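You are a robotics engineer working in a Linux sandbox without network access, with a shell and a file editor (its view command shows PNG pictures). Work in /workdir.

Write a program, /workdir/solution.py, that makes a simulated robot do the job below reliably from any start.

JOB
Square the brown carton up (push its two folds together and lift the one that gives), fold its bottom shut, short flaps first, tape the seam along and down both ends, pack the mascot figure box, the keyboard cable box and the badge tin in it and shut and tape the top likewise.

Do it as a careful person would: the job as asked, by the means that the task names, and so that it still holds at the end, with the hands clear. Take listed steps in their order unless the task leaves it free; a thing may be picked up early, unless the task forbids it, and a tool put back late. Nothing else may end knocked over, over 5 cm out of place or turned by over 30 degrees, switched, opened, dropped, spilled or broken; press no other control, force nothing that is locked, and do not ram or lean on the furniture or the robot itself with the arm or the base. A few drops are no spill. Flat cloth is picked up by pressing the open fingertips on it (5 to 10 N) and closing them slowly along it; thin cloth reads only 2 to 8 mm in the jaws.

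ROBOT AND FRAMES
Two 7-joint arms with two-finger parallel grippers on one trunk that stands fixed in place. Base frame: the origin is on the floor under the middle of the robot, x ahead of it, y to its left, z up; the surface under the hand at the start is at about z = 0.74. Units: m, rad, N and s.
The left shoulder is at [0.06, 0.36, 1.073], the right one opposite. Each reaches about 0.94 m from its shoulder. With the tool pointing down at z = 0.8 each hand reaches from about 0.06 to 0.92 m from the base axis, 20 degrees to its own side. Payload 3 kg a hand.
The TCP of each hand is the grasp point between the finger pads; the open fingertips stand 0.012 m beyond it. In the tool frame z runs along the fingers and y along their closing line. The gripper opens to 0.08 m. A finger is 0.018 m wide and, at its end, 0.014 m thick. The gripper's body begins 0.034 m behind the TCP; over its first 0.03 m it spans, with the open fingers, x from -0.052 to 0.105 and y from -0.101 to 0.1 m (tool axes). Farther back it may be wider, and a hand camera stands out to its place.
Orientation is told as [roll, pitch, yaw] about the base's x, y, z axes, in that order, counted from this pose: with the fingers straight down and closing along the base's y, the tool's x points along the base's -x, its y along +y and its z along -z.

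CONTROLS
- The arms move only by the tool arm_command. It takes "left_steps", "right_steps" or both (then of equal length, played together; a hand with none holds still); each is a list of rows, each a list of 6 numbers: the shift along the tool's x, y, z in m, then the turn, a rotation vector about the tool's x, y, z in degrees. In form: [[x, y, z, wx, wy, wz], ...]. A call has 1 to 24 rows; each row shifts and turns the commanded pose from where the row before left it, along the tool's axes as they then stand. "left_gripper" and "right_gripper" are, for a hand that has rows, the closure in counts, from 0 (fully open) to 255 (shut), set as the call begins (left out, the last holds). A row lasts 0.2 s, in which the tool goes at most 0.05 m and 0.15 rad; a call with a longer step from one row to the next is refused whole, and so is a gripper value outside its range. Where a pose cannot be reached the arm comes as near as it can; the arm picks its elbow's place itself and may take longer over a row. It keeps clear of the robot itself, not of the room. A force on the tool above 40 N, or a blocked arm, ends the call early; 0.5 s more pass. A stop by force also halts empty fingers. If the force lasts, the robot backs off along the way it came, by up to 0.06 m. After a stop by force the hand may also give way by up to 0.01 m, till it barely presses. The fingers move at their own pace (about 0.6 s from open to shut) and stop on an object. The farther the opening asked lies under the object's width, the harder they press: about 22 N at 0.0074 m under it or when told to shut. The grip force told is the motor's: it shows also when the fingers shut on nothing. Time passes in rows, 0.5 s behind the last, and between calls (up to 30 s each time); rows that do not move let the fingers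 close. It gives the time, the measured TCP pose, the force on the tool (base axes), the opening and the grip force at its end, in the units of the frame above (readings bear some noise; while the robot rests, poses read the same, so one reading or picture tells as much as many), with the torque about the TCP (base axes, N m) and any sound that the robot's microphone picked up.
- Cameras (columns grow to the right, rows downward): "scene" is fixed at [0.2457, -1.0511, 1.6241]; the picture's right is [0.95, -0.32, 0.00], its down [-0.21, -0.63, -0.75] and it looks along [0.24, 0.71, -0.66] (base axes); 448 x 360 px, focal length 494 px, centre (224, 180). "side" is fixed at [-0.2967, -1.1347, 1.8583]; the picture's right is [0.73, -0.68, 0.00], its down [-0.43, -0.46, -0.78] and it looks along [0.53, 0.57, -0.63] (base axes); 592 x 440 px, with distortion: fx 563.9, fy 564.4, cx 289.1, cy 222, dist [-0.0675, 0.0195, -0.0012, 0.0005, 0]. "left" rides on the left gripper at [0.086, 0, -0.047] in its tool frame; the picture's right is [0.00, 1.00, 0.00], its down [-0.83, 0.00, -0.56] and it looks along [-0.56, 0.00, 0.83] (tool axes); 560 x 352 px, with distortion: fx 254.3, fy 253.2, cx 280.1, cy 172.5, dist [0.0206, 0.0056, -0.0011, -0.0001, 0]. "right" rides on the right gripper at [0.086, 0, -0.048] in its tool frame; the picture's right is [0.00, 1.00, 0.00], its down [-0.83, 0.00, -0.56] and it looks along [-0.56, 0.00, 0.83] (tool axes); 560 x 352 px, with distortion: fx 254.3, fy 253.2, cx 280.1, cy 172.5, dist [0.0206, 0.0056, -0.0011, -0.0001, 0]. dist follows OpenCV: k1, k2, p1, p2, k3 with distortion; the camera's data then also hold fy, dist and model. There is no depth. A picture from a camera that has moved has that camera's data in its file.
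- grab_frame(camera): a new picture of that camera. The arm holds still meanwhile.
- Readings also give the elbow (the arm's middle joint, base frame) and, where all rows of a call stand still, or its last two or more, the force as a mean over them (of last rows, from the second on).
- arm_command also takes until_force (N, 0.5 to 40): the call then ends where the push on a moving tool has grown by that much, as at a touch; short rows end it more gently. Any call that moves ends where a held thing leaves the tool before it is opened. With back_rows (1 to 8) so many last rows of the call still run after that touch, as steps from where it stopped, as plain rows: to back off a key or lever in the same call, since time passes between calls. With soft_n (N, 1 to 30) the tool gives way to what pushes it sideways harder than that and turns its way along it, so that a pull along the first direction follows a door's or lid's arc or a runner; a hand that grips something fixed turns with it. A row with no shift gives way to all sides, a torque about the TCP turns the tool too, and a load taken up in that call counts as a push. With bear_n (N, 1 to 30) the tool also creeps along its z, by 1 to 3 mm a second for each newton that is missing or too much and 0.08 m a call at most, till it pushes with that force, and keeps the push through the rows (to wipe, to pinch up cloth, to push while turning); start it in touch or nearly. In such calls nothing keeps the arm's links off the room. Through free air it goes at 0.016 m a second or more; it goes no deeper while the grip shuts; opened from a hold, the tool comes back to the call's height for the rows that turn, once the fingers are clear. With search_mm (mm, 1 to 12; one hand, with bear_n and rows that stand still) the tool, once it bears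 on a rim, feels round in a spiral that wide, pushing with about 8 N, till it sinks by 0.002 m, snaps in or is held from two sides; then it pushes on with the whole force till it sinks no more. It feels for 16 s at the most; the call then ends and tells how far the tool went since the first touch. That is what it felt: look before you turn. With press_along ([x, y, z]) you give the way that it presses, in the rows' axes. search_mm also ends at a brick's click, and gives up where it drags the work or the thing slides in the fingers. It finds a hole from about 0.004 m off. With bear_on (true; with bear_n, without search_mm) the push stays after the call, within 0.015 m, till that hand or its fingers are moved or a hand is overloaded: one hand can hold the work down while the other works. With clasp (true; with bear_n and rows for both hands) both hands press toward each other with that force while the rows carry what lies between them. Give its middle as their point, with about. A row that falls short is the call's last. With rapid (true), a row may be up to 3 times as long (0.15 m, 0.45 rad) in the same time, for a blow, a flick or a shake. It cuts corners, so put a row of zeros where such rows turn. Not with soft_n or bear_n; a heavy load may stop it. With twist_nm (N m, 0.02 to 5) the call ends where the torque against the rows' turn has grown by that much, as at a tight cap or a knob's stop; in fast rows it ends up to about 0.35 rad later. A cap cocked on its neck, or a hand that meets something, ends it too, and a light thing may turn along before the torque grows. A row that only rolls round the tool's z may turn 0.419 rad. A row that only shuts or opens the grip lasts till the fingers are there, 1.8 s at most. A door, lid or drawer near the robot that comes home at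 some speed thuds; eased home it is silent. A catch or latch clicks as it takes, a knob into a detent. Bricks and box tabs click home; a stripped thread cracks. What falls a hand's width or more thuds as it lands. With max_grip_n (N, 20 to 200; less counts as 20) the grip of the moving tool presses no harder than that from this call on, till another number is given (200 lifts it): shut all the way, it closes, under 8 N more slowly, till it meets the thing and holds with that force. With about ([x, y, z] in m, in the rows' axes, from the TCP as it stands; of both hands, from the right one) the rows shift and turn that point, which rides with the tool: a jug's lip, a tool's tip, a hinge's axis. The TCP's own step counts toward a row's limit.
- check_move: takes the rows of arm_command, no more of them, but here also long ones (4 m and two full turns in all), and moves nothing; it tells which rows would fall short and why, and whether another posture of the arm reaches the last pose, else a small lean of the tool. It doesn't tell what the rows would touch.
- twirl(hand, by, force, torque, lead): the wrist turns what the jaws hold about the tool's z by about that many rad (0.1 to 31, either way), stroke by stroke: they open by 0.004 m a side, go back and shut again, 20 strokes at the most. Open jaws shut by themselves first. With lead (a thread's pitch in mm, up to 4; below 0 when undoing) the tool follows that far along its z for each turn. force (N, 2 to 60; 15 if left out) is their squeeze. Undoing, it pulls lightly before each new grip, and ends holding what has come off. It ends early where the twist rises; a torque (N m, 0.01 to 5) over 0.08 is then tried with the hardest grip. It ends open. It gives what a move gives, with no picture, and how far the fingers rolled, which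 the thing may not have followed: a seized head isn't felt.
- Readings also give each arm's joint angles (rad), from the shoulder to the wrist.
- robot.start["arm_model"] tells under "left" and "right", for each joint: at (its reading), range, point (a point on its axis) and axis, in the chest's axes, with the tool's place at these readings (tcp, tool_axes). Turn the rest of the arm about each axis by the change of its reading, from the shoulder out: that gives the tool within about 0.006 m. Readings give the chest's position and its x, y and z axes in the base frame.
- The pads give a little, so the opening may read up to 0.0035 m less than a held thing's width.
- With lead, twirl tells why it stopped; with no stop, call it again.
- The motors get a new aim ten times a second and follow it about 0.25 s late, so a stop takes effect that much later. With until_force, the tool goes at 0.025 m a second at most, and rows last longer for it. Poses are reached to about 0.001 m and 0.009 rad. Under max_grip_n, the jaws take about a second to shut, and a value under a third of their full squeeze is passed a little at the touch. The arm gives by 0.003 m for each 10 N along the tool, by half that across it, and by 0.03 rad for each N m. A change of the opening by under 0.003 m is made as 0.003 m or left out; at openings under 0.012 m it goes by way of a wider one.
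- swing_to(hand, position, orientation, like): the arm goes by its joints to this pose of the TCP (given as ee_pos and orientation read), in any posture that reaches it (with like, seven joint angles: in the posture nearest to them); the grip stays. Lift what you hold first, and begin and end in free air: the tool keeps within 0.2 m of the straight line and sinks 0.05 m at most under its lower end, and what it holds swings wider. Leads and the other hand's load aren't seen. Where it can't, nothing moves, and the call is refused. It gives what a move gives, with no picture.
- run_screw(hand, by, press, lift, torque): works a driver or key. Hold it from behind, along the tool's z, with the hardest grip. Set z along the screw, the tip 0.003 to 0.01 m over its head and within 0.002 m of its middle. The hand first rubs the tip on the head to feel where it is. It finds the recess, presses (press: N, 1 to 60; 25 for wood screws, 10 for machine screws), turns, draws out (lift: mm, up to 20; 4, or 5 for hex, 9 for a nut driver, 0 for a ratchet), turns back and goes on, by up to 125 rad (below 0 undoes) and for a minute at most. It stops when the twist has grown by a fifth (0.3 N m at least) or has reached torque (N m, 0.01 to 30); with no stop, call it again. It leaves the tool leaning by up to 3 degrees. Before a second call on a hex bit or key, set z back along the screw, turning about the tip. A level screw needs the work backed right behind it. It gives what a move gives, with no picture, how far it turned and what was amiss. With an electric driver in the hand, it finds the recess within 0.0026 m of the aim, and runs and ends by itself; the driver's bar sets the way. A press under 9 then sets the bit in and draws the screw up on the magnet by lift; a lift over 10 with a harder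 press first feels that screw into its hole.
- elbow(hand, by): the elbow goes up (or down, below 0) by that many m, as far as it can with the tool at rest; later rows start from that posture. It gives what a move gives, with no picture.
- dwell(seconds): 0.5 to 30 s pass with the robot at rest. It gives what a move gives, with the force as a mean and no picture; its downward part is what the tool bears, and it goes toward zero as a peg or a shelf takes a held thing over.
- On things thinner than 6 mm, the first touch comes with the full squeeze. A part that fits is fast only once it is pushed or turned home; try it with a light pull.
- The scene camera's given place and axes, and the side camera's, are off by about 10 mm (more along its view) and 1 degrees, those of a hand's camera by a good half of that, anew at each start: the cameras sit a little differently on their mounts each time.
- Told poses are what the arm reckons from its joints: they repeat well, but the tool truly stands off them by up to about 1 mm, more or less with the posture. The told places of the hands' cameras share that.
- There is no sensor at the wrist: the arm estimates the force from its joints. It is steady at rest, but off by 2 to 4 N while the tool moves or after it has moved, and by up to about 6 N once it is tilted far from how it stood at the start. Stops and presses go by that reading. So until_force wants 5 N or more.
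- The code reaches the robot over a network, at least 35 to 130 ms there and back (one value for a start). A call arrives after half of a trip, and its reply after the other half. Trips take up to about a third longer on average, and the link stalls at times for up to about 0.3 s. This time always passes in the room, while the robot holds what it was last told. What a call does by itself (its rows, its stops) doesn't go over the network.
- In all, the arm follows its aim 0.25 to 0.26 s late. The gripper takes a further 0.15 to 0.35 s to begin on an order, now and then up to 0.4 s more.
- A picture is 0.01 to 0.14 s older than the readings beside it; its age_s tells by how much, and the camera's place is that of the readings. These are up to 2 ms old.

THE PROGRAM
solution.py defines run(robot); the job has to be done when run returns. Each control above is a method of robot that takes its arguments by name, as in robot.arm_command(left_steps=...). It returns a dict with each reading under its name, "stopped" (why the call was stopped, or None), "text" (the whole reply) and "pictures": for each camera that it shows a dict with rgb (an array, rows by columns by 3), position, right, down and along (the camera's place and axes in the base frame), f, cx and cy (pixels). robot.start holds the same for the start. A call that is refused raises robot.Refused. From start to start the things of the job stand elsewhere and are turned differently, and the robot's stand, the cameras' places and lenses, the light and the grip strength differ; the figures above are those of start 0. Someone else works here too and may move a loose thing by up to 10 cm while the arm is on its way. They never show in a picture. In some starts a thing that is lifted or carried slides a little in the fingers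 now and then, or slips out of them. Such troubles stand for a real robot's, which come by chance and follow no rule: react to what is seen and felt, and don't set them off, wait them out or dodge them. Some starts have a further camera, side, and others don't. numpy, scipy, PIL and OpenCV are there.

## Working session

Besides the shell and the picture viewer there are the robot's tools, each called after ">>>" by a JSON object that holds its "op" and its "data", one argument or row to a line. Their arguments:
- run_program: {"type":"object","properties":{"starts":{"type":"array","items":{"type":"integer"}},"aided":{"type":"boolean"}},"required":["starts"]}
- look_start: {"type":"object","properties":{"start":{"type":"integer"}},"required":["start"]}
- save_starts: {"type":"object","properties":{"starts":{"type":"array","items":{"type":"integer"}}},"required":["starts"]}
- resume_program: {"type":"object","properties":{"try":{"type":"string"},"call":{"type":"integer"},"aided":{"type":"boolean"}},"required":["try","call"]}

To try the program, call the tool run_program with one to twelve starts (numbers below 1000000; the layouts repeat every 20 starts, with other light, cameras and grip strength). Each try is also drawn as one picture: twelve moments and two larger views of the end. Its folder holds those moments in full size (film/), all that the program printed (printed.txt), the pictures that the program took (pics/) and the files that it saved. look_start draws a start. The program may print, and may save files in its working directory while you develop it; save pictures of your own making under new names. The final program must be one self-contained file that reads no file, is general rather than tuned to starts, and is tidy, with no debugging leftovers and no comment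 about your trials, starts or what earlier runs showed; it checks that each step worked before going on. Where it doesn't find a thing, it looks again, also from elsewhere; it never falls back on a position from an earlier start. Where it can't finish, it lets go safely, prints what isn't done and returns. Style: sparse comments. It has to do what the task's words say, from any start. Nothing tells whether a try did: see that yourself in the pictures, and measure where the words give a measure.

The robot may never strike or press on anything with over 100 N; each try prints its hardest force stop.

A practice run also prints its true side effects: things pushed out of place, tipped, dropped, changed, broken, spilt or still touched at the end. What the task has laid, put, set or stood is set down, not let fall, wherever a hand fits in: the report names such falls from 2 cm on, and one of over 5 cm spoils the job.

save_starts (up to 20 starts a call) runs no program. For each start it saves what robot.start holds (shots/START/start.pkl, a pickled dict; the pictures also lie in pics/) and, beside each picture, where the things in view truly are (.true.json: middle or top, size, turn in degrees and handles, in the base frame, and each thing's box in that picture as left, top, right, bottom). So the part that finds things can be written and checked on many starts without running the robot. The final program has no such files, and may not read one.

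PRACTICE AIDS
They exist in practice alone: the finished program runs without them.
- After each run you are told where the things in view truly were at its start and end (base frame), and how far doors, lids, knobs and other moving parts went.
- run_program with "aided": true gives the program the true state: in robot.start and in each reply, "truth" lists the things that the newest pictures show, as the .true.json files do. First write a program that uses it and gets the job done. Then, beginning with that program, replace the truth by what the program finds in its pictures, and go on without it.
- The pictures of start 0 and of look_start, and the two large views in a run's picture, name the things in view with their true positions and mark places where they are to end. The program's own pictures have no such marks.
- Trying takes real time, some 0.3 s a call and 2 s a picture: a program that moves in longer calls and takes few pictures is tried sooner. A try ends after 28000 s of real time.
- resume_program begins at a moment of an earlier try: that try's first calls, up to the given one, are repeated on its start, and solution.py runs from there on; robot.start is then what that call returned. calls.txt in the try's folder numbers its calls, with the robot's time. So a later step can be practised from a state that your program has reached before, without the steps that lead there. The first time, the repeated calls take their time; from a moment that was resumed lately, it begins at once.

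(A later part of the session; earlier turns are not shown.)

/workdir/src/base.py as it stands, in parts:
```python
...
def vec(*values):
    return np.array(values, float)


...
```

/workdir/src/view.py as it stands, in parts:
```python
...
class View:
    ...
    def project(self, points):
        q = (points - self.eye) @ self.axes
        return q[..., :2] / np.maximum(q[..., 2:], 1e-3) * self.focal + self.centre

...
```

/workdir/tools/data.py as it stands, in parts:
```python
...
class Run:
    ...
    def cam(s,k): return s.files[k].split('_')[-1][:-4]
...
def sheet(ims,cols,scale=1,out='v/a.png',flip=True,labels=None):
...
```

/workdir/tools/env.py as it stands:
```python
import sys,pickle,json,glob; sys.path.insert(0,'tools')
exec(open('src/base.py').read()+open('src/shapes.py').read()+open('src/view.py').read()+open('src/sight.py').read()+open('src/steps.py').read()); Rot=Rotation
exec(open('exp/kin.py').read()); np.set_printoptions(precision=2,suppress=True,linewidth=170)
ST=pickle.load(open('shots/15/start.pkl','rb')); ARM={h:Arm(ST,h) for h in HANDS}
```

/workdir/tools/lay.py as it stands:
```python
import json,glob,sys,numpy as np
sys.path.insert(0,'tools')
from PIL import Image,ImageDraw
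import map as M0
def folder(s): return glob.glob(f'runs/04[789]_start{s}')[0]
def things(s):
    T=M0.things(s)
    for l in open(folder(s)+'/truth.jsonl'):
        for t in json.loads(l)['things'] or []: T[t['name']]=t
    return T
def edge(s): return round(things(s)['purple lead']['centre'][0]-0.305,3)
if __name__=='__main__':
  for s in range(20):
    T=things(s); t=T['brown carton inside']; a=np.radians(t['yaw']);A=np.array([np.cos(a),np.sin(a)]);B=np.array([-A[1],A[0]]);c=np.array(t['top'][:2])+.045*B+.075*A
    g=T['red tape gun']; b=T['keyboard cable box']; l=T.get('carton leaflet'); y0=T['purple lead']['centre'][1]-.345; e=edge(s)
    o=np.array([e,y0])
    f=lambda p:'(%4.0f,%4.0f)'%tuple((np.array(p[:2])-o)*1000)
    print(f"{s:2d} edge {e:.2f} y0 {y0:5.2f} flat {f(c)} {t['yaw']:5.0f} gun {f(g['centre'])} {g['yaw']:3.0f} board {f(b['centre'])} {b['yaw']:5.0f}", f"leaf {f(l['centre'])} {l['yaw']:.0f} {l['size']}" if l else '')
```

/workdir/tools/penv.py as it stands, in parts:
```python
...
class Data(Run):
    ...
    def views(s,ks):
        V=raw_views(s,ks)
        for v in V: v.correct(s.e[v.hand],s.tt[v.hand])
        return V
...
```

```bash
cd /workdir; for s in 20 21 22 23 25 26 28 30 32 33 36 38; do echo "== $s"; grep -E "LATE|held|DROPPED|HOLD|laid|STOP|TROUBLE|HEARD|SPOT tape" runs/077_start$s/notes.txt | awk '$1>60' | sed -e 's/ | t=.*//' -e 's/  */ /g' | cut -c1-110 | tail -9; tail -2 runs/077_start$s/printed.txt | cut -c1-200; done
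```

```text
== 20
147 LATE (0.504,-0.242,124) 0.001 err -0,-0,0.5
150 held [ 0.6 -0.7 8. ]
155 SPOT tape gun (0.535,-0.526,10) err 0,-1,-0.3
159 HOLD 0 [24.4 -0.6 -0. -0.1] true [25.8 1.9 -0.7]
163 DROPPED [ 532.4 -574.1 923.6]
layout 0 rows 9
GUN {'name': 'red tape gun', 'centre': [0.574, -0.605, 0.769], 'size': [0.307, 0.125, 0.058], 'yaw': 55.0, 'tilt': 0, 'foot_top_z': [0.74, 0.798], 'handles': [[0.536, -0.692, 0.769]], 'k': 187}
== 21
121 LATE (0.538,-0.128,123) 0.002 err 2,-0,-0.3
124 held [ 0.5 -0.5 7.2]
129 SPOT tape gun (0.618,-0.411,13) err 1,0,0.1
133 HOLD 0 [25.9 -0.5 -0. -0.6] true [25.9 1.4 0.6]
137 DROPPED [ 626.3 -466.1 995.2]
140 HOLD 0 [ 45.8 -11.7 -0. 0.6] true [ 46.3 -1.2 -14.9]
142 laid [-42.8 -25.2 45.5]
layout 1 rows 14
GUN {'name': 'red tape gun', 'centre': [0.624, -0.407, 0.769], 'size': [0.307, 0.125, 0.058], 'yaw': 13.0, 'tilt': 0, 'foot_top_z': [0.74, 0.798], 'handles': [[0.537, -0.446, 0.769]], 'k': 165}
== 22
172 LATE (0.502,-0.148,122) 0.001 err 0,-0,0.2
175 held [ 0.6 -0.7 7.4]
180 SPOT tape gun (0.300,-0.499,-162) err 158,32,0.2
186 SPOT tape gun (0.431,-0.422,18) err -9,-1,0.2
192 SPOT tape gun (0.441,-0.420,18) err 1,-2,-0.1
196 HOLD 0 [25.9 -0.9 -0. -0.5] true [25.5 2.2 -1.1]
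200 DROPPED [ 558.4 -468. 1055.2]
203 HOLD 0 None true [ 38.8 -9.2 -50.9]
205 laid [-31.4 -25.4 46.9]
layout 2 rows 19
GUN {'name': 'red tape gun', 'centre': [0.488, -0.401, 0.769], 'size': [0.307, 0.125, 0.058], 'yaw': 18.0, 'tilt': 0, 'foot_top_z': [0.74, 0.798], 'handles': [[0.405, -0.446, 0.769]], 'k': 228}
== 23
121 LATE (0.504,-0.185,123) 0.001 err 0,0,-0.3
124 held [ 0.5 -0.4 7.7]
129 SPOT tape gun (0.557,-0.466,5) err 1,-1,-0.5
133 HOLD 0 [25.9 0.3 -0. -0.5] true [27.4 3. 1.5]
137 DROPPED [ 629.3 -468.8 1099.5]
140 HOLD 0 None true [ 33.9 -12.4 -71.1]
142 laid [-35.2 -17.8 40. ]
layout 3 rows 24
GUN {'name': 'red tape gun', 'centre': [0.63, -0.455, 0.769], 'size': [0.307, 0.125, 0.058], 'yaw': 5.0, 'tilt': 0, 'foot_top_z': [0.74, 0.798], 'handles': [[0.538, -0.481, 0.769]], 'k': 165}
== 25
134 LATE (0.491,-0.142,123) 0.002 err 3,1,-0.2
137 held [ 0.4 -0.8 7.5]
142 SPOT tape gun (0.470,-0.486,4) err 0,-1,0.4
146 HOLD 0 [26.2 0.3 -0. 0.3] true [26. 1.4 0.2]
149 HEARD thud
150 DROPPED [ 630. -399.1 1120.4]
layout 5 rows 28
GUN {'name': 'red tape gun', 'centre': [0.686, -0.466, 0.769], 'size': [0.307, 0.125, 0.058], 'yaw': 123.0, 'tilt': 0, 'foot_top_z': [0.74, 0.798], 'handles': [[0.752, -0.535, 0.769]], 'k': 173}
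== 26
121 LATE (0.533,-0.182,123) 0.002 err 4,-0,-0.3
124 held [ 0.4 -0.6 7.2]
129 SPOT tape gun (0.474,-0.588,-172) err 150,31,0.3
135 SPOT tape gun None ?
158 SPOT tape gun (0.618,-0.535,8) err -0,-0,-0.1
162 HOLD 0 [27.9 0.7 -0. 0. ] true [25.4 1.1 -0.9]
166 HOLD 2 [28.7 0.3 0. 0.1] true [26. 0.6 -0.8]
168 HEARD thud
169 DROPPED [ 663.6 -480. 1100. ]
layout 6 rows 34
GUN {'name': 'red tape gun', 'centre': [0.695, -0.577, 0.769], 'size': [0.307, 0.125, 0.058], 'yaw': 83.0, 'tilt': 0, 'foot_top_z': [0.74, 0.798], 'handles': [[0.7, -0.672, 0.769]], 'k': 190}
== 28
121 LATE (0.492,-0.175,123) 0.001 err -0,0,-0.1
124 held [ 0.4 -0.6 7.3]
129 SPOT tape gun (0.515,-0.496,-0) err 2,-1,-0.2
133 HOLD 0 [27.4 0.5 -0. 0.7] true [27. 2.2 0.7]
137 HOLD 2 [27.5 -0. 0. 0.6] true [26.4 3.3 0. ]
141 DROPPED [ 632.9 -408.3 984.9]
147 HOLD 0 None true [ 26.4 -10.2 -43. ]
149 laid [-41.9 -7.7 36.5]
layout 8 rows 44
GUN {'name': 'red tape gun', 'centre': [0.556, -0.489, 0.769], 'size': [0.307, 0.125, 0.058], 'yaw': -2.0, 'tilt': 0, 'foot_top_z': [0.74, 0.798], 'handles': [[0.462, -0.503, 0.769]], 'k': 172}
== 30
121 LATE (0.493,-0.091,122) 0.003 err 2,-1,-0.5
124 held [0.8 0.1 7.7]
129 SPOT tape gun (0.563,-0.376,10) err 1,-1,-0.4
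133 HOLD 0 [27.6 0.9 -0. -0. ] true [26.7 2.9 1.3]
137 HOLD 2 [27.6 1.7 0. 0.1] true [25.7 3.4 2. ]
143 DROPPED [ 626.4 -309.9 1035.4]
149 HOLD 0 [27.9 0.9 -0. -0. ] true [26.3 1.4 1.6]
151 laid [-34.5 -20. 35.7]
layout 10 rows 52
GUN {'name': 'red tape gun', 'centre': [0.56, -0.373, 0.769], 'size': [0.307, 0.125, 0.058], 'yaw': 10.0, 'tilt': 0, 'foot_top_z': [0.74, 0.798], 'handles': [[0.471, -0.406, 0.769]], 'k': 174}
== 32
121 LATE (0.481,-0.141,123) 0.001 err 2,1,-0.5
124 held [ 0.5 -0.3 8. ]
129 SPOT tape gun (0.429,-0.529,8) err -1,-2,0.1
133 HOLD 0 [26.8 0.5 0. 0.1] true [26.5 0.9 -1.6]
137 HOLD 2 [26.6 -0.6 0. 0.3] true [28.7 1.9 0.4]
143 DROPPED [ 602.9 -346.2 1056.6]
149 HOLD 0 None true [ 28.9 -10.8 -45.4]
151 laid [-33.7 -27.3 37.9]
layout 12 rows 60
GUN {'name': 'red tape gun', 'centre': [0.478, -0.531, 0.769], 'size': [0.307, 0.125, 0.058], 'yaw': 6.0, 'tilt': 0, 'foot_top_z': [0.74, 0.798], 'handles': [[0.387, -0.558, 0.769]], 'k': 174}
== 33
134 LATE (0.490,-0.144,123) 0.000 err 2,-1,-0.3
137 held [ 0.6 -0.5 7.1]
142 SPOT tape gun (0.558,-0.437,8) err 2,0,-0.4
146 HOLD 0 [27. 0.7 -0. 0.7] true [26.5 2.8 2. ]
150 HOLD 2 [27.8 0.6 0. 1.2] true [26.9 2.3 1.4]
156 DROPPED [ 597.6 -327.9 1073.2]
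162 HOLD 0 None true [ 30.4 -11.4 -53.2]
164 laid [-32.1 -27. 35.8]
layout 13 rows 68
GUN {'name': 'red tape gun', 'centre': [0.617, -0.438, 0.769], 'size': [0.307, 0.125, 0.058], 'yaw': 6.0, 'tilt': 0, 'foot_top_z': [0.74, 0.798], 'handles': [[0.526, -0.464, 0.769]], 'k': 187}
== 36
134 LATE (0.480,-0.045,123) 0.002 err 2,0,-0.3
137 held [ 0.5 -0.3 7.8]
142 SPOT tape gun (0.485,-0.362,15) err -0,-2,0.2
146 HOLD 0 [25.9 0.2 0. -0. ] true [26.1 2. -0.5]
150 HOLD 2 [25.5 -0.6 0. -0.1] true [25.5 1.6 -1.3]
158 DROPPED [ 569.1 -197.7 1083.1]
164 HOLD 0 None true [ 23. -11.6 -50. ]
166 laid [-23.7 -40.3 42.9]
layout 16 rows 76
GUN {'name': 'red tape gun', 'centre': [0.545, -0.364, 0.769], 'size': [0.307, 0.125, 0.058], 'yaw': 12.0, 'tilt': 0, 'foot_top_z': [0.74, 0.798], 'handles': [[0.457, -0.4, 0.769]], 'k': 189}
== 38
137 held [ 1. -0.7 7.5]
142 SPOT tape gun (0.403,-0.475,-171) err 142,34,0.2
148 SPOT tape gun (0.528,-0.423,9) err -10,-2,-0.3
154 SPOT tape gun (0.540,-0.421,9) err 2,-3,-0.2
158 HOLD 0 [29.4 0.9 0. 0.1] true [27. 2.8 0.6]
162 HOLD 2 [30.9 3.2 -0. 0.2] true [27.5 2.8 1.8]
171 DROPPED [ 622.9 -325.4 1037.2]
177 HOLD 0 None true [ 36.5 -12.8 -79.8]
179 laid [-40.3 -8.3 41.4]
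layout 13 rows 68
GUN {'name': 'red tape gun', 'centre': [0.617, -0.399, 0.769], 'size': [0.307, 0.125, 0.058], 'yaw': 7.0, 'tilt': 0, 'foot_top_z': [0.74, 0.798], 'handles': [[0.526, -0.427, 0.769]], 'k': 202}
```

```bash
cd /workdir; cat tools/penv.py tools/emu.py; ls tools
```

```text
import sys,os,pickle,time; sys.path.insert(0,'tools')
from data import *
def note(*a): pass
for f in ('base','shapes','view','sight'):
    if os.path.exists(f'src/{f}.py'): exec(compile(open(f'src/{f}.py').read(),f'src/{f}.py','exec'))
np.set_printoptions(precision=2,suppress=True,linewidth=170)
def survey_run(s): return Run(os.path.basename(glob.glob(f'runs/04[789]_start{s}')[0]))
def raw_views(R,ks): return [View(R.cam(k),R.picture(k),getattr(R,"widths",{}).get(k,.08)) for k in ks]
import lay
def P(t): return Place(*t['centre'][:2],t['yaw'])
def true_layout(s):
    T=lay.things(s); t=T['brown carton inside']; l=T.get('carton leaflet')
    return dict(flat=Place(*t['top'][:2],t['yaw']).moved(.075,.045),gun=P(T['red tape gun']),tray=P(T['keyboard cable box']),foot=l and P(l).moved(0,-.0965),edge=lay.edge(s),**{n:P(T[n]) for n in ITEMS})
def mounted_views(R,ks,e=None):
    e=e or pickle.load(open(R.d+'/mount.pkl','rb')); V=raw_views(R,ks)
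    for v in V: v.eye,v.axes=v.mounted(e[v.hand])
    return V
NOTES=[]
def note(*a): NOTES.append(a)
class Data(Run):
    def __init__(s,name):
        Run.__init__(s,name); V=raw_views(s,sorted(s.files)[:10]); f=s.d+'/mount.pkl'
        if not os.path.exists(f): pickle.dump(mount_errors(V),open(f,'wb'))
        s.e=pickle.load(open(f,'rb')); s.tt={h:table_tint([v for v in V if v.hand==h]) for h in HANDS}
    def views(s,ks):
        V=raw_views(s,ks)
        for v in V: v.correct(s.e[v.hand],s.tt[v.hand])
        return V
def err(p,t,per=360):
    if t is None or p is None: return 'n/a'
    d=p.at()-t.at(); return f'{d@t.u*1000:4.1f},{d@t.v*1000:4.1f},{wrap(p.yaw-t.yaw,per):4.1f}'
def draw(v,lines,faces):
    im=v.rgb.copy(); i,p=stations(lines,.004); P=points_on(lines,i,p); q=np.round(v.project(P[v.sees(P,faces)])).astype(int); im[q[:,1],q[:,0]]=(0,255,255); return im
def draw(v,lines,faces,pad=25,scale=2):
    i,p=stations(lines,.006); P=points_on(lines,i,p); s=v.sees(P,faces); P=P[s]; q=v.project(P)
    _,e,f=v.edges_near(P,directions(lines)[i][s],2); good=f&(np.linalg.norm(e-q,axis=1)<1.5)
    im=cv2.resize(v.rgb,None,fx=scale,fy=scale,interpolation=cv2.INTER_CUBIC); Q=np.round((q+.5)*scale-.5).astype(int)
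    for (x,y),g in zip(Q,good): im[y:y+2,x:x+2]=(0,255,255) if g else (255,0,255)
    lo=np.maximum(Q.min(0)-pad,0); hi=Q.max(0)+pad; return im[lo[1]:hi[1],lo[0]:hi[0]]
exec(open('tools/env.py').read())
def spinv(ax,a):
    K=np.array([[0,-ax[2],ax[1]],[ax[2],0,-ax[0]],[-ax[1],ax[0],0]]); return np.eye(3)+np.sin(a)[:,None,None]*K+(1-np.cos(a))[:,None,None]*(K@K)
def jacv(A,q):
    n=len(q); R=np.tile(np.eye(3),(n,1,1)); t=np.zeros((n,3)); P=[];W=[]
    for i in range(7):
        p=R@A.pt[i]+t; W.append(R@A.ax[i]); P.append(p); R=R@spinv(A.ax[i],q[:,i]-A.at[i]); t=p-R@A.pt[i]
    tcp=R@A.tcp+t; W=np.stack(W,1); P=np.stack(P,1)
    return np.concatenate([np.cross(W,tcp[:,None]-P),W],2).transpose(0,2,1),tcp,R@A.R,P
def dense(poses,step=.03,ang=.1):
    out=[poses[0]]
    for a,b in zip(poses,poses[1:]):
        out+=between(a,b,max(1,int(np.ceil(max(np.linalg.norm(b[0]-a[0])/step,Rotation.from_matrix(a[1].T@b[1]).magnitude()/ang)))))
    return out
def follow(A,q,poses):
    q=np.atleast_2d(q).copy(); Q=[];PP=[];E=[]
    for p,R in poses:
        for it in range(5):
            J,tcp,Rq,P=jacv(A,q); e=np.concatenate([p-tcp,Rotation.from_matrix(R@Rq.transpose(0,2,1)).as_rotvec()],1)
            Ji=J.transpose(0,2,1)@np.linalg.inv(J@J.transpose(0,2,1)+1e-5*np.eye(6)); dq=(Ji@e[...,None])[...,0]
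            push=np.maximum(0,A.lo+.3-q)-np.maximum(0,q-A.hi+.3); push[:,3]=0
            if it>=2 and (it==4 or not push.any()) and np.abs(e).max()<1e-3: break
            if it<3:
                nl=push-(Ji@(J@push[...,None]))[...,0]; dq+=nl*np.minimum(.6,.05/(np.linalg.norm(nl,axis=1,keepdims=True)+1e-9))
            q+=dq*np.minimum(1,.3/(np.abs(dq).max(1,keepdims=True)+1e-9))
        Q.append(q.copy()); PP.append(np.concatenate([P,tcp[:,None]],1)); E.append(np.linalg.norm(e,axis=1))
    return np.stack(Q,1),np.stack(PP,1),np.stack(E,1)
def margins(A,Q,E):
    m=np.minimum(Q-A.lo,A.hi-Q); m[...,3]=np.minimum(m[...,3]*3,Q[...,3]-.6)
    return np.where(E.max(1)<.004,m.min((1,2)),-9),m.min(1).argmin(1)+1
def hold(roller,f,phi,ug,beta,cam):
    u,v=-cos(phi)*Z-sin(phi)*f,sin(phi)*Z-cos(phi)*f; w=np.cross(u,v)
    return roller+(ug-.1415)*u+.033*v,frame(sin(beta)*u-cos(beta)*w,y=v*cam)
def tpath(b,end,ug,beta,cam,d=1):
    K=[(-.16,.05,-20),(-.14,-.055,-44),(-.116,-.055,-44),(-.116,0,-40),(-.105,.01,-25),(-.07,.01,-10),(.04,.01,15),(.1,.01,40),(.116,0,52),(.116,-.078,52),(.116,-.078,36),(.15,-.07,36),(.15,.04,15)]
    return dense([hold(b.at(s*d,0,RIM[end]+.006+h),b.u*d,f,ug,beta,cam) for s,h,f in K])
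def balls(A,q):
    """sphere centres (n,k,3) and radii of an arm"""
    J,tcp,R,P=jacv(A,q); z=R[:,:,2]; out=[];rad=[]
    def seg(a,b,r,n):
        for k in np.linspace(0,1,n): out.append(a+(b-a)*k); rad.append(r)
    seg(P[:,1],P[:,2],.07,5); seg(P[:,3],P[:,3],.075,1); a5=J[:,3:,4]; seg(P[:,3],P[:,4]-.25*a5,.065,3); seg(P[:,4]-.2*a5,P[:,4],.06,4)
    a6=J[:,3:,5]; seg(P[:,4]-.04*a6,P[:,4]+.05*a6,.055,2)
    seg(tcp-.26*z,tcp-.13*z,.05,4); seg(tcp-.067*z-.075*R[:,:,1],tcp-.067*z+.075*R[:,:,1],.036,5); seg(tcp-.058*z+.09*R[:,:,0],tcp,.022,1)
    return np.stack(out,1),np.array(rad)
def between_arms(ql,qr):
    a,ra=balls(ARM['left'],ql); b,rb=balls(ARM['right'],qr)
    d=np.linalg.norm(a[:,:,None]-b[:,None],axis=3)-ra[:,None]-rb
    return d.min((1,2))
def to_body(A,q):
    a,r=balls(A,q); a,r=a[:,8:],r[8:]; d=[]
    for c,rr,top in (((.06,.36),.075,1.1),((.06,-.36),.075,1.1),((-.18,0),.025,1.7)):
        d.append(np.hypot(np.hypot(a[...,0]-c[0],a[...,1]-c[1]),np.maximum(a[...,2]-top,0))-rr-r)
    return np.min(d,0).min(1)
EASY=vec(0,0,0,2.2,0,1,0)
def natural(A,pose,via=()):
    p,R,_=A.fk(EASY); Q,PP,E=follow(A,EASY,dense([(p,R),*via,pose])); return Q[:,-1]
at.py
ba0.py
base.py
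clear.py
corner.py
crop.py
data.py
e1.py
e2.py
e3.py
ed.py
emu.py
env.py
evbox.py
g.sh
g0.py
g1.py
geo.py
gunq.py
gunq2.py
gunq3.py
gunq4.py
homes.json
homes.py
ik1.py
ik2.py
last.py
lay.py
map.py
mm.sh
mock.py
mont.py
moves.py
n.sh
penv.py
plan0.py
q.sh
r11.py
reach.py
reach10.py
reach2.py
reach3.py
reach4.py
reach5.py
reach6.py
reach7.py
reach8.py
reach9.py
res.sh
sc1.py
sc10.py
sc11.py
sc12.py
sc13.py
sc14.py
sc2.py
sc3.py
sc4.py
sc5.py
sc6.py
sc7.py
sc8.py
sc9.py
w.sh
```

```bash
cd /workdir; grep -H -E "left the tool|HEARD" runs/07[3456]_start*/notes.txt | sed -e 's/ | t=\([0-9]*\).*/ t=\1/' -e 's/runs\///' -e 's/\/notes.txt//' | cut -c1-170; grep -c "SPOT tape gun (.*,-1[67]" runs/07[567]_start*/notes.txt | grep -v ":0"
```

```text
073_start20:345 STOP stopped in row 4 (left hand): the held thing left the tool; the commanded pose is now the measured one [] t=551
073_start20:345 TROUBLE stopped in row 4 (left hand): the held thing left the tool; the commanded pose is now the measured one t=551
073_start20:391 STOP stopped in row 4 (left hand): the held thing left the tool; the commanded pose is now the measured one [] t=627
073_start20:391 TROUBLE stopped in row 4 (left hand): the held thing left the tool; the commanded pose is now the measured one t=627
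074_start20:363 STOP stopped in row 19 (left hand): the held thing left the tool; the commanded pose is now the measured one [] t=588
074_start20:363 HEARD thud t=588
074_start23:599 STOP stopped in row 24 (right hand): the held thing left the tool; the commanded pose is now the measured one [] t=1008
074_start25:141 STOP stopped in row 4 (right hand): the held thing left the tool; the commanded pose is now the measured one [] t=213
074_start25:141 TROUBLE stopped in row 4 (right hand): the held thing left the tool; the commanded pose is now the measured one t=213
074_start31:471 STOP stopped in row 4 (right hand): the held thing left the tool; the commanded pose is now the measured one [] t=770
074_start31:471 TROUBLE stopped in row 4 (right hand): the held thing left the tool; the commanded pose is now the measured one t=770
074_start35:591 STOP stopped in row 4 (right hand): the held thing left the tool; the commanded pose is now the measured one [] t=937
074_start35:591 TROUBLE stopped in row 4 (right hand): the held thing left the tool; the commanded pose is now the measured one t=937
076_start33:571 STOP stopped in row 7 (right hand): the held thing left the tool; the commanded pose is now the measured one [] t=945
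076_start33:571 TROUBLE stopped in row 7 (right hand): the held thing left the tool; the commanded pose is now the measured one t=945
076_start39:153 STOP stopped in row 4 (right hand): the held thing left the tool; the commanded pose is now the measured one [] t=232
076_start39:262 STOP stopped in row 4 (right hand): the held thing left the tool; the commanded pose is now the measured one [] t=395
076_start43:214 STOP stopped in row 6 (right hand): the held thing left the tool; the commanded pose is now the measured one [] t=341
076_start51:360 STOP stopped in row 8 (left hand): the held thing left the tool; the commanded pose is now the measured one [] t=570
076_start51:360 HEARD thud t=570
runs/076_start39/notes.txt:1
runs/077_start22/notes.txt:3
runs/077_start26/notes.txt:1
runs/077_start38/notes.txt:1
```

```bash
cd /workdir; cat runs/077_start22/printed.txt | cut -c1-200; tail -12 runs/077_start22/notes.txt | cut -c1-120; grep -n "TROUBLE" runs/077_start22/notes.txt | cut -c1-100; cat tools/data.py tools/env.py
```

```text
Could not tape the bottom: the tape gun is not seen
layout 2 rows 19
GUN {'name': 'red tape gun', 'centre': [0.488, -0.401, 0.769], 'size': [0.307, 0.125, 0.058], 'yaw': 18.0, 'tilt': 0, 'foot_top_z': [0.74, 0.798], 'handles': [[0.405, -0.446, 0.769]], 'k': 228}
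180 SPOT tape gun (0.300,-0.499,-162) err 158,32,0.2 | t=274 F[-2.  2. 16.][ 1. -0.  1.] C[0.437, -0.19, 0.866] -57.0 90
186 share red 0.772 | t=285 F[-2.  2. 16.][-1. -0. -0.] C[0.437, -0.19, 0.866] -57.0 90 backB=90 backT=1 backW=90 frontB
186 SPOT tape gun (0.431,-0.422,18) err -9,-1,0.2 | t=285 F[-2.  2. 16.][-1. -0. -0.] C[0.437, -0.19, 0.866] -57.0 90 ba
192 share red 0.894 | t=294 F[-1.  1. 16.][ 1. -2.  1.] C[0.437, -0.19, 0.866] -57.0 90 backB=90 backT=1 backW=90 frontB
192 SPOT tape gun (0.441,-0.420,18) err 1,-2,-0.1 | t=294 F[-1.  1. 16.][ 1. -2.  1.] C[0.437, -0.19, 0.866] -57.0 90 ba
193 wrist [-0.3  0.1  0.1  2.7  2.1  0.2  0.6] | t=295 F[-1.  1. 15.][ 2. -1.  0.] C[0.437, -0.19, 0.866] -57.0 90 backB
196 ring [25.9 -0.9 -1.3 -0.5] 58 58 | t=300 F[-0.  1. 15.][ 1. -0.  2.] C[0.437, -0.19, 0.866] -57.0 90 backB=90 backT=
196 HOLD 0 [25.9 -0.9 -0.  -0.5] true [25.5  2.2 -1.1] | t=300 F[-0.  1. 15.][ 1. -0.  2.] C[0.437, -0.19, 0.866] -57.0 
200 DROPPED [ 558.4 -468.  1055.2] | t=310 F[-0.  1. 15.][ 1. -0.  0.] C[0.437, -0.19, 0.866] -57.0 90 backB=90 backT=1 
203 ring [37.9 -2.4 -8.6  0.1] 3 6 | t=316 F[-2. -1.  1.][ 0. -1.  2.] C[0.436, -0.188, 0.866] -58.0 90 backB=52 backT=1
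203 HOLD 0 None true [ 38.8  -9.2 -50.9] | t=316 F[-2. -1.  1.][ 0. -1.  2.] C[0.436, -0.188, 0.866] -58.0 90 backB=52 b
205 laid [-31.4 -25.4  46.9] | t=321 F[-0.  0.  1.][ 1. -1.  0.] C[0.436, -0.188, 0.866] -58.0 90 backB=52 backT=1 backW
70:160 TROUBLE the tape gun is not seen | t=245 F[-2.  0. 15.][-1.  0.  1.] C[0.441, -0.194, 0.866] 
import glob,json,os,cv2,numpy as np
class Run:
    def __init__(s,name):
        s.d='runs/'+name if os.path.isdir('runs/'+name) else glob.glob('runs/'+name+'*')[0]
        fs=sorted(glob.glob(s.d+'/pics/*.png'),key=lambda f:int(os.path.basename(f).split('_')[0])); s.log=[json.loads(l) for l in open(s.d+'/truth.jsonl')]
        s.log=[dict(l,k=l.get('k',i)) for i,l in enumerate(s.log)]
        ks=[l['k'] for l in s.log]; s.files=dict(zip(ks,fs[len(fs)-len(ks):])); s.truth={l['k']:{t['name']:t for t in l['things'] or []} for l in s.log}
        s.widths={l["k"]:l["w"] for l in s.log if "w" in l}
        s.looks=[json.loads(l) for l in open(s.d+'/looks.jsonl')] if os.path.exists(s.d+'/looks.jsonl') else []
    def cam(s,k): return s.files[k].split('_')[-1][:-4]
    def picture(s,k):
        f=s.files[k]; c=json.load(open(f[:-4]+'.json')); c['rgb']=cv2.imread(f)[...,::-1].copy(); return c
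def sheet(ims,cols,scale=1,out='v/a.png',flip=True,labels=None):
    o=[]
    for k,i in enumerate(ims):
        i=np.ascontiguousarray(i[...,::-1] if i.ndim==3 else np.dstack([i]*3)).astype(np.uint8)
        if flip: i=cv2.rotate(i,cv2.ROTATE_180)
        if scale!=1: i=cv2.resize(i,None,fx=scale,fy=scale,interpolation=cv2.INTER_AREA if scale<1 else cv2.INTER_CUBIC)
        if labels: cv2.putText(i,str(labels[k]),(4,14),0,.5,(255,255,255))
        o.append(i)
    h,w=max(i.shape[0] for i in o),max(i.shape[1] for i in o); o=[np.pad(i,((0,h-i.shape[0]),(0,w-i.shape[1]),(0,0))) for i in o]
    o+=[o[0]*0]*(-len(o)%cols); cv2.imwrite(out,np.vstack([np.hstack(o[i:i+cols]) for i in range(0,len(o),cols)]))
import sys,pickle,json,glob; sys.path.insert(0,'tools')
exec(open('src/base.py').read()+open('src/shapes.py').read()+open('src/view.py').read()+open('src/sight.py').read()+open('src/steps.py').read()); Rot=Rotation
exec(open('exp/kin.py').read()); np.set_printoptions(precision=2,suppress=True,linewidth=170)
ST=pickle.load(open('shots/15/start.pkl','rb')); ARM={h:Arm(ST,h) for h in HANDS}
```

```bash
cd /workdir; awk '$1>=120 && $1<=170' runs/077_start22/notes.txt | sed -e 's/ | t=.*//' | cut -c1-120 | head -40; for r in 074_start23 076_start33 076_start43; do echo == $r; grep -B7 -A3 "left the tool" runs/$r/notes.txt | grep -v -E "share|ring" | sed -e 's/ | t=.*//' -e 's/  */ /g' | cut -c1-100; done
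```

```text
123 turned [-2.2  2.3 -1.2] [ 2.8 -4.9  1.5]
131 share bottom 0.847 [-0.1 86.4 86.4 41.1 41.4]
131 SPOT carton (0.504,-0.153,123) err -1,0,-0.0
131 tape 0.109 0.000
131 taping (0.498,-0.157,123) 0.030 0.024
134 share bottom 0.868 [ 0.1 86.9 87.1 42.  41.5]
134 LATE (0.505,-0.153,123) 0.001 err -0,0,-0.1
137 held [ 0.8 -0.6  7.4]
142 share red 0.696
142 SPOT tape gun (0.302,-0.497,-164) err 154,36,-1.8
148 share red 0.682
148 SPOT tape gun (0.426,-0.425,18) err -15,-1,0.1
154 share red 0.715
154 SPOT tape gun (0.298,-0.501,-162) err 160,33,0.3
160 share red 0.703
160 SPOT tape gun (0.423,-0.425,18) err -18,-0,0.2
160 TROUBLE the tape gun is not seen
169 share bottom 0.830 [-0.1 87.1 86.9 50.9 51.5]
169 SPOT carton (0.502,-0.148,122) err 0,-0,0.4
169 taping (0.498,-0.157,123) 0.030 0.025
169 tape 0.115 0.000
169 taping (0.498,-0.157,123) 0.030 0.025
== 074_start23
588 taping (0.498,-0.143,123) 0.038 0.041
588 tape 0.558 0.115
588 taping (0.498,-0.143,123) 0.038 0.041
593 SPOT tape gun (0.556,-0.464,6) err 2,-0,-0.2
597 HOLD 0 [24.4 0.6 -0. -1. ] true [26.1 3.5 1.4]
599 STOP stopped in row 24 (right hand): the held thing left the tool; the commanded pose is now the
604 SPOT tape gun (0.686,-0.393,-142) err -54,-51,-86.8
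== 076_start33
561 roll [-114. -30. -48.] rip, rip [ 1.6 -3.9 1.1]
562 roll [-114. 1. -42.] rip, riprip [ 1.3 -3. 0.8]
563 roll [-105. 5.5 -22. ] rip, ripriprip [-0.6 0.5 0.7]
564 roll [-98. 3.5 -19. ] rip, ripripriprip [-0.5 0.1 2.2]
565 roll [-50. 3.5 -18. ] rip, ripripripriprip [-0.4 -0.1 2.1]
567 roll [ 30. 3.5 -18. ] rip, ripripripripriprip, rip [-0.8 -0. 2.1]
569 parted snap
571 STOP stopped in row 7 (right hand): the held thing left the tool; the commanded pose is now the 
571 TROUBLE stopped in row 7 (right hand): the held thing left the tool; the commanded pose is now t
580 SPOT carton (0.489,-0.099,123) err 2,0,-0.1
580 taping (0.498,-0.114,123) 0.031 0.025
== 076_start43
206 HOLD 2 [27.6 2.1 0. 0. ] true [25.7 2.4 1.9]
207 LATE (0.501,-0.164,122) 0.004 err -3,1,-0.7
212 held [ 0.7 -0.3 7.9]
213 HOLD 2 [27.7 2.1 -0. 0.1] true [26.3 2.9 2.5]
214 STOP stopped in row 6 (right hand): the held thing left the tool; the commanded pose is now the 
223 SPOT tape gun None ?
```

```bash
cd /workdir; cat > /tmp/a.py <<'E'
exec(open('tools/penv.py').read())
D=Data('076_start43'); ks=[k for k in sorted(D.files) if 219<=k<=275 and D.cam(k)=='right']
print(ks); t=[D.truth[k].get('red tape gun') for k in ks]; print([x for x in t if x][:1])
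g=[x for x in t if x][0]; c=vec(*g['centre']); ims=[];L=[]
for k,v in zip(ks,D.views(ks)):
    q=v.project(c[None])[0]
    if 60<q[0]<500 and 30<q[1]<300:
        x,y=q.astype(int); im=np.pad(v.rgb,((150,150),(150,150),(0,0)))[y+50:y+250,x:x+300]; ims.append(im); L.append(k)
sheet(ims[:8],4,1.2,labels=L); print(L)
E
python3 /tmp/a.py
```

```text
[223, 225, 231, 234, 237, 240, 243, 248, 254, 257, 260, 263, 266, 271]
[{'name': 'red tape gun', 'centre': [0.679, -0.473, 0.791], 'size': [0.307, 0.125, 0.058], 'yaw': 118.0, 'tilt': 90, 'foot_top_z': [0.682, 0.9], 'handles': [[0.723, -0.556, 0.777]]}]
[223, 225, 231, 234, 237, 240, 243, 248, 254, 257, 260, 263, 266, 271]
```

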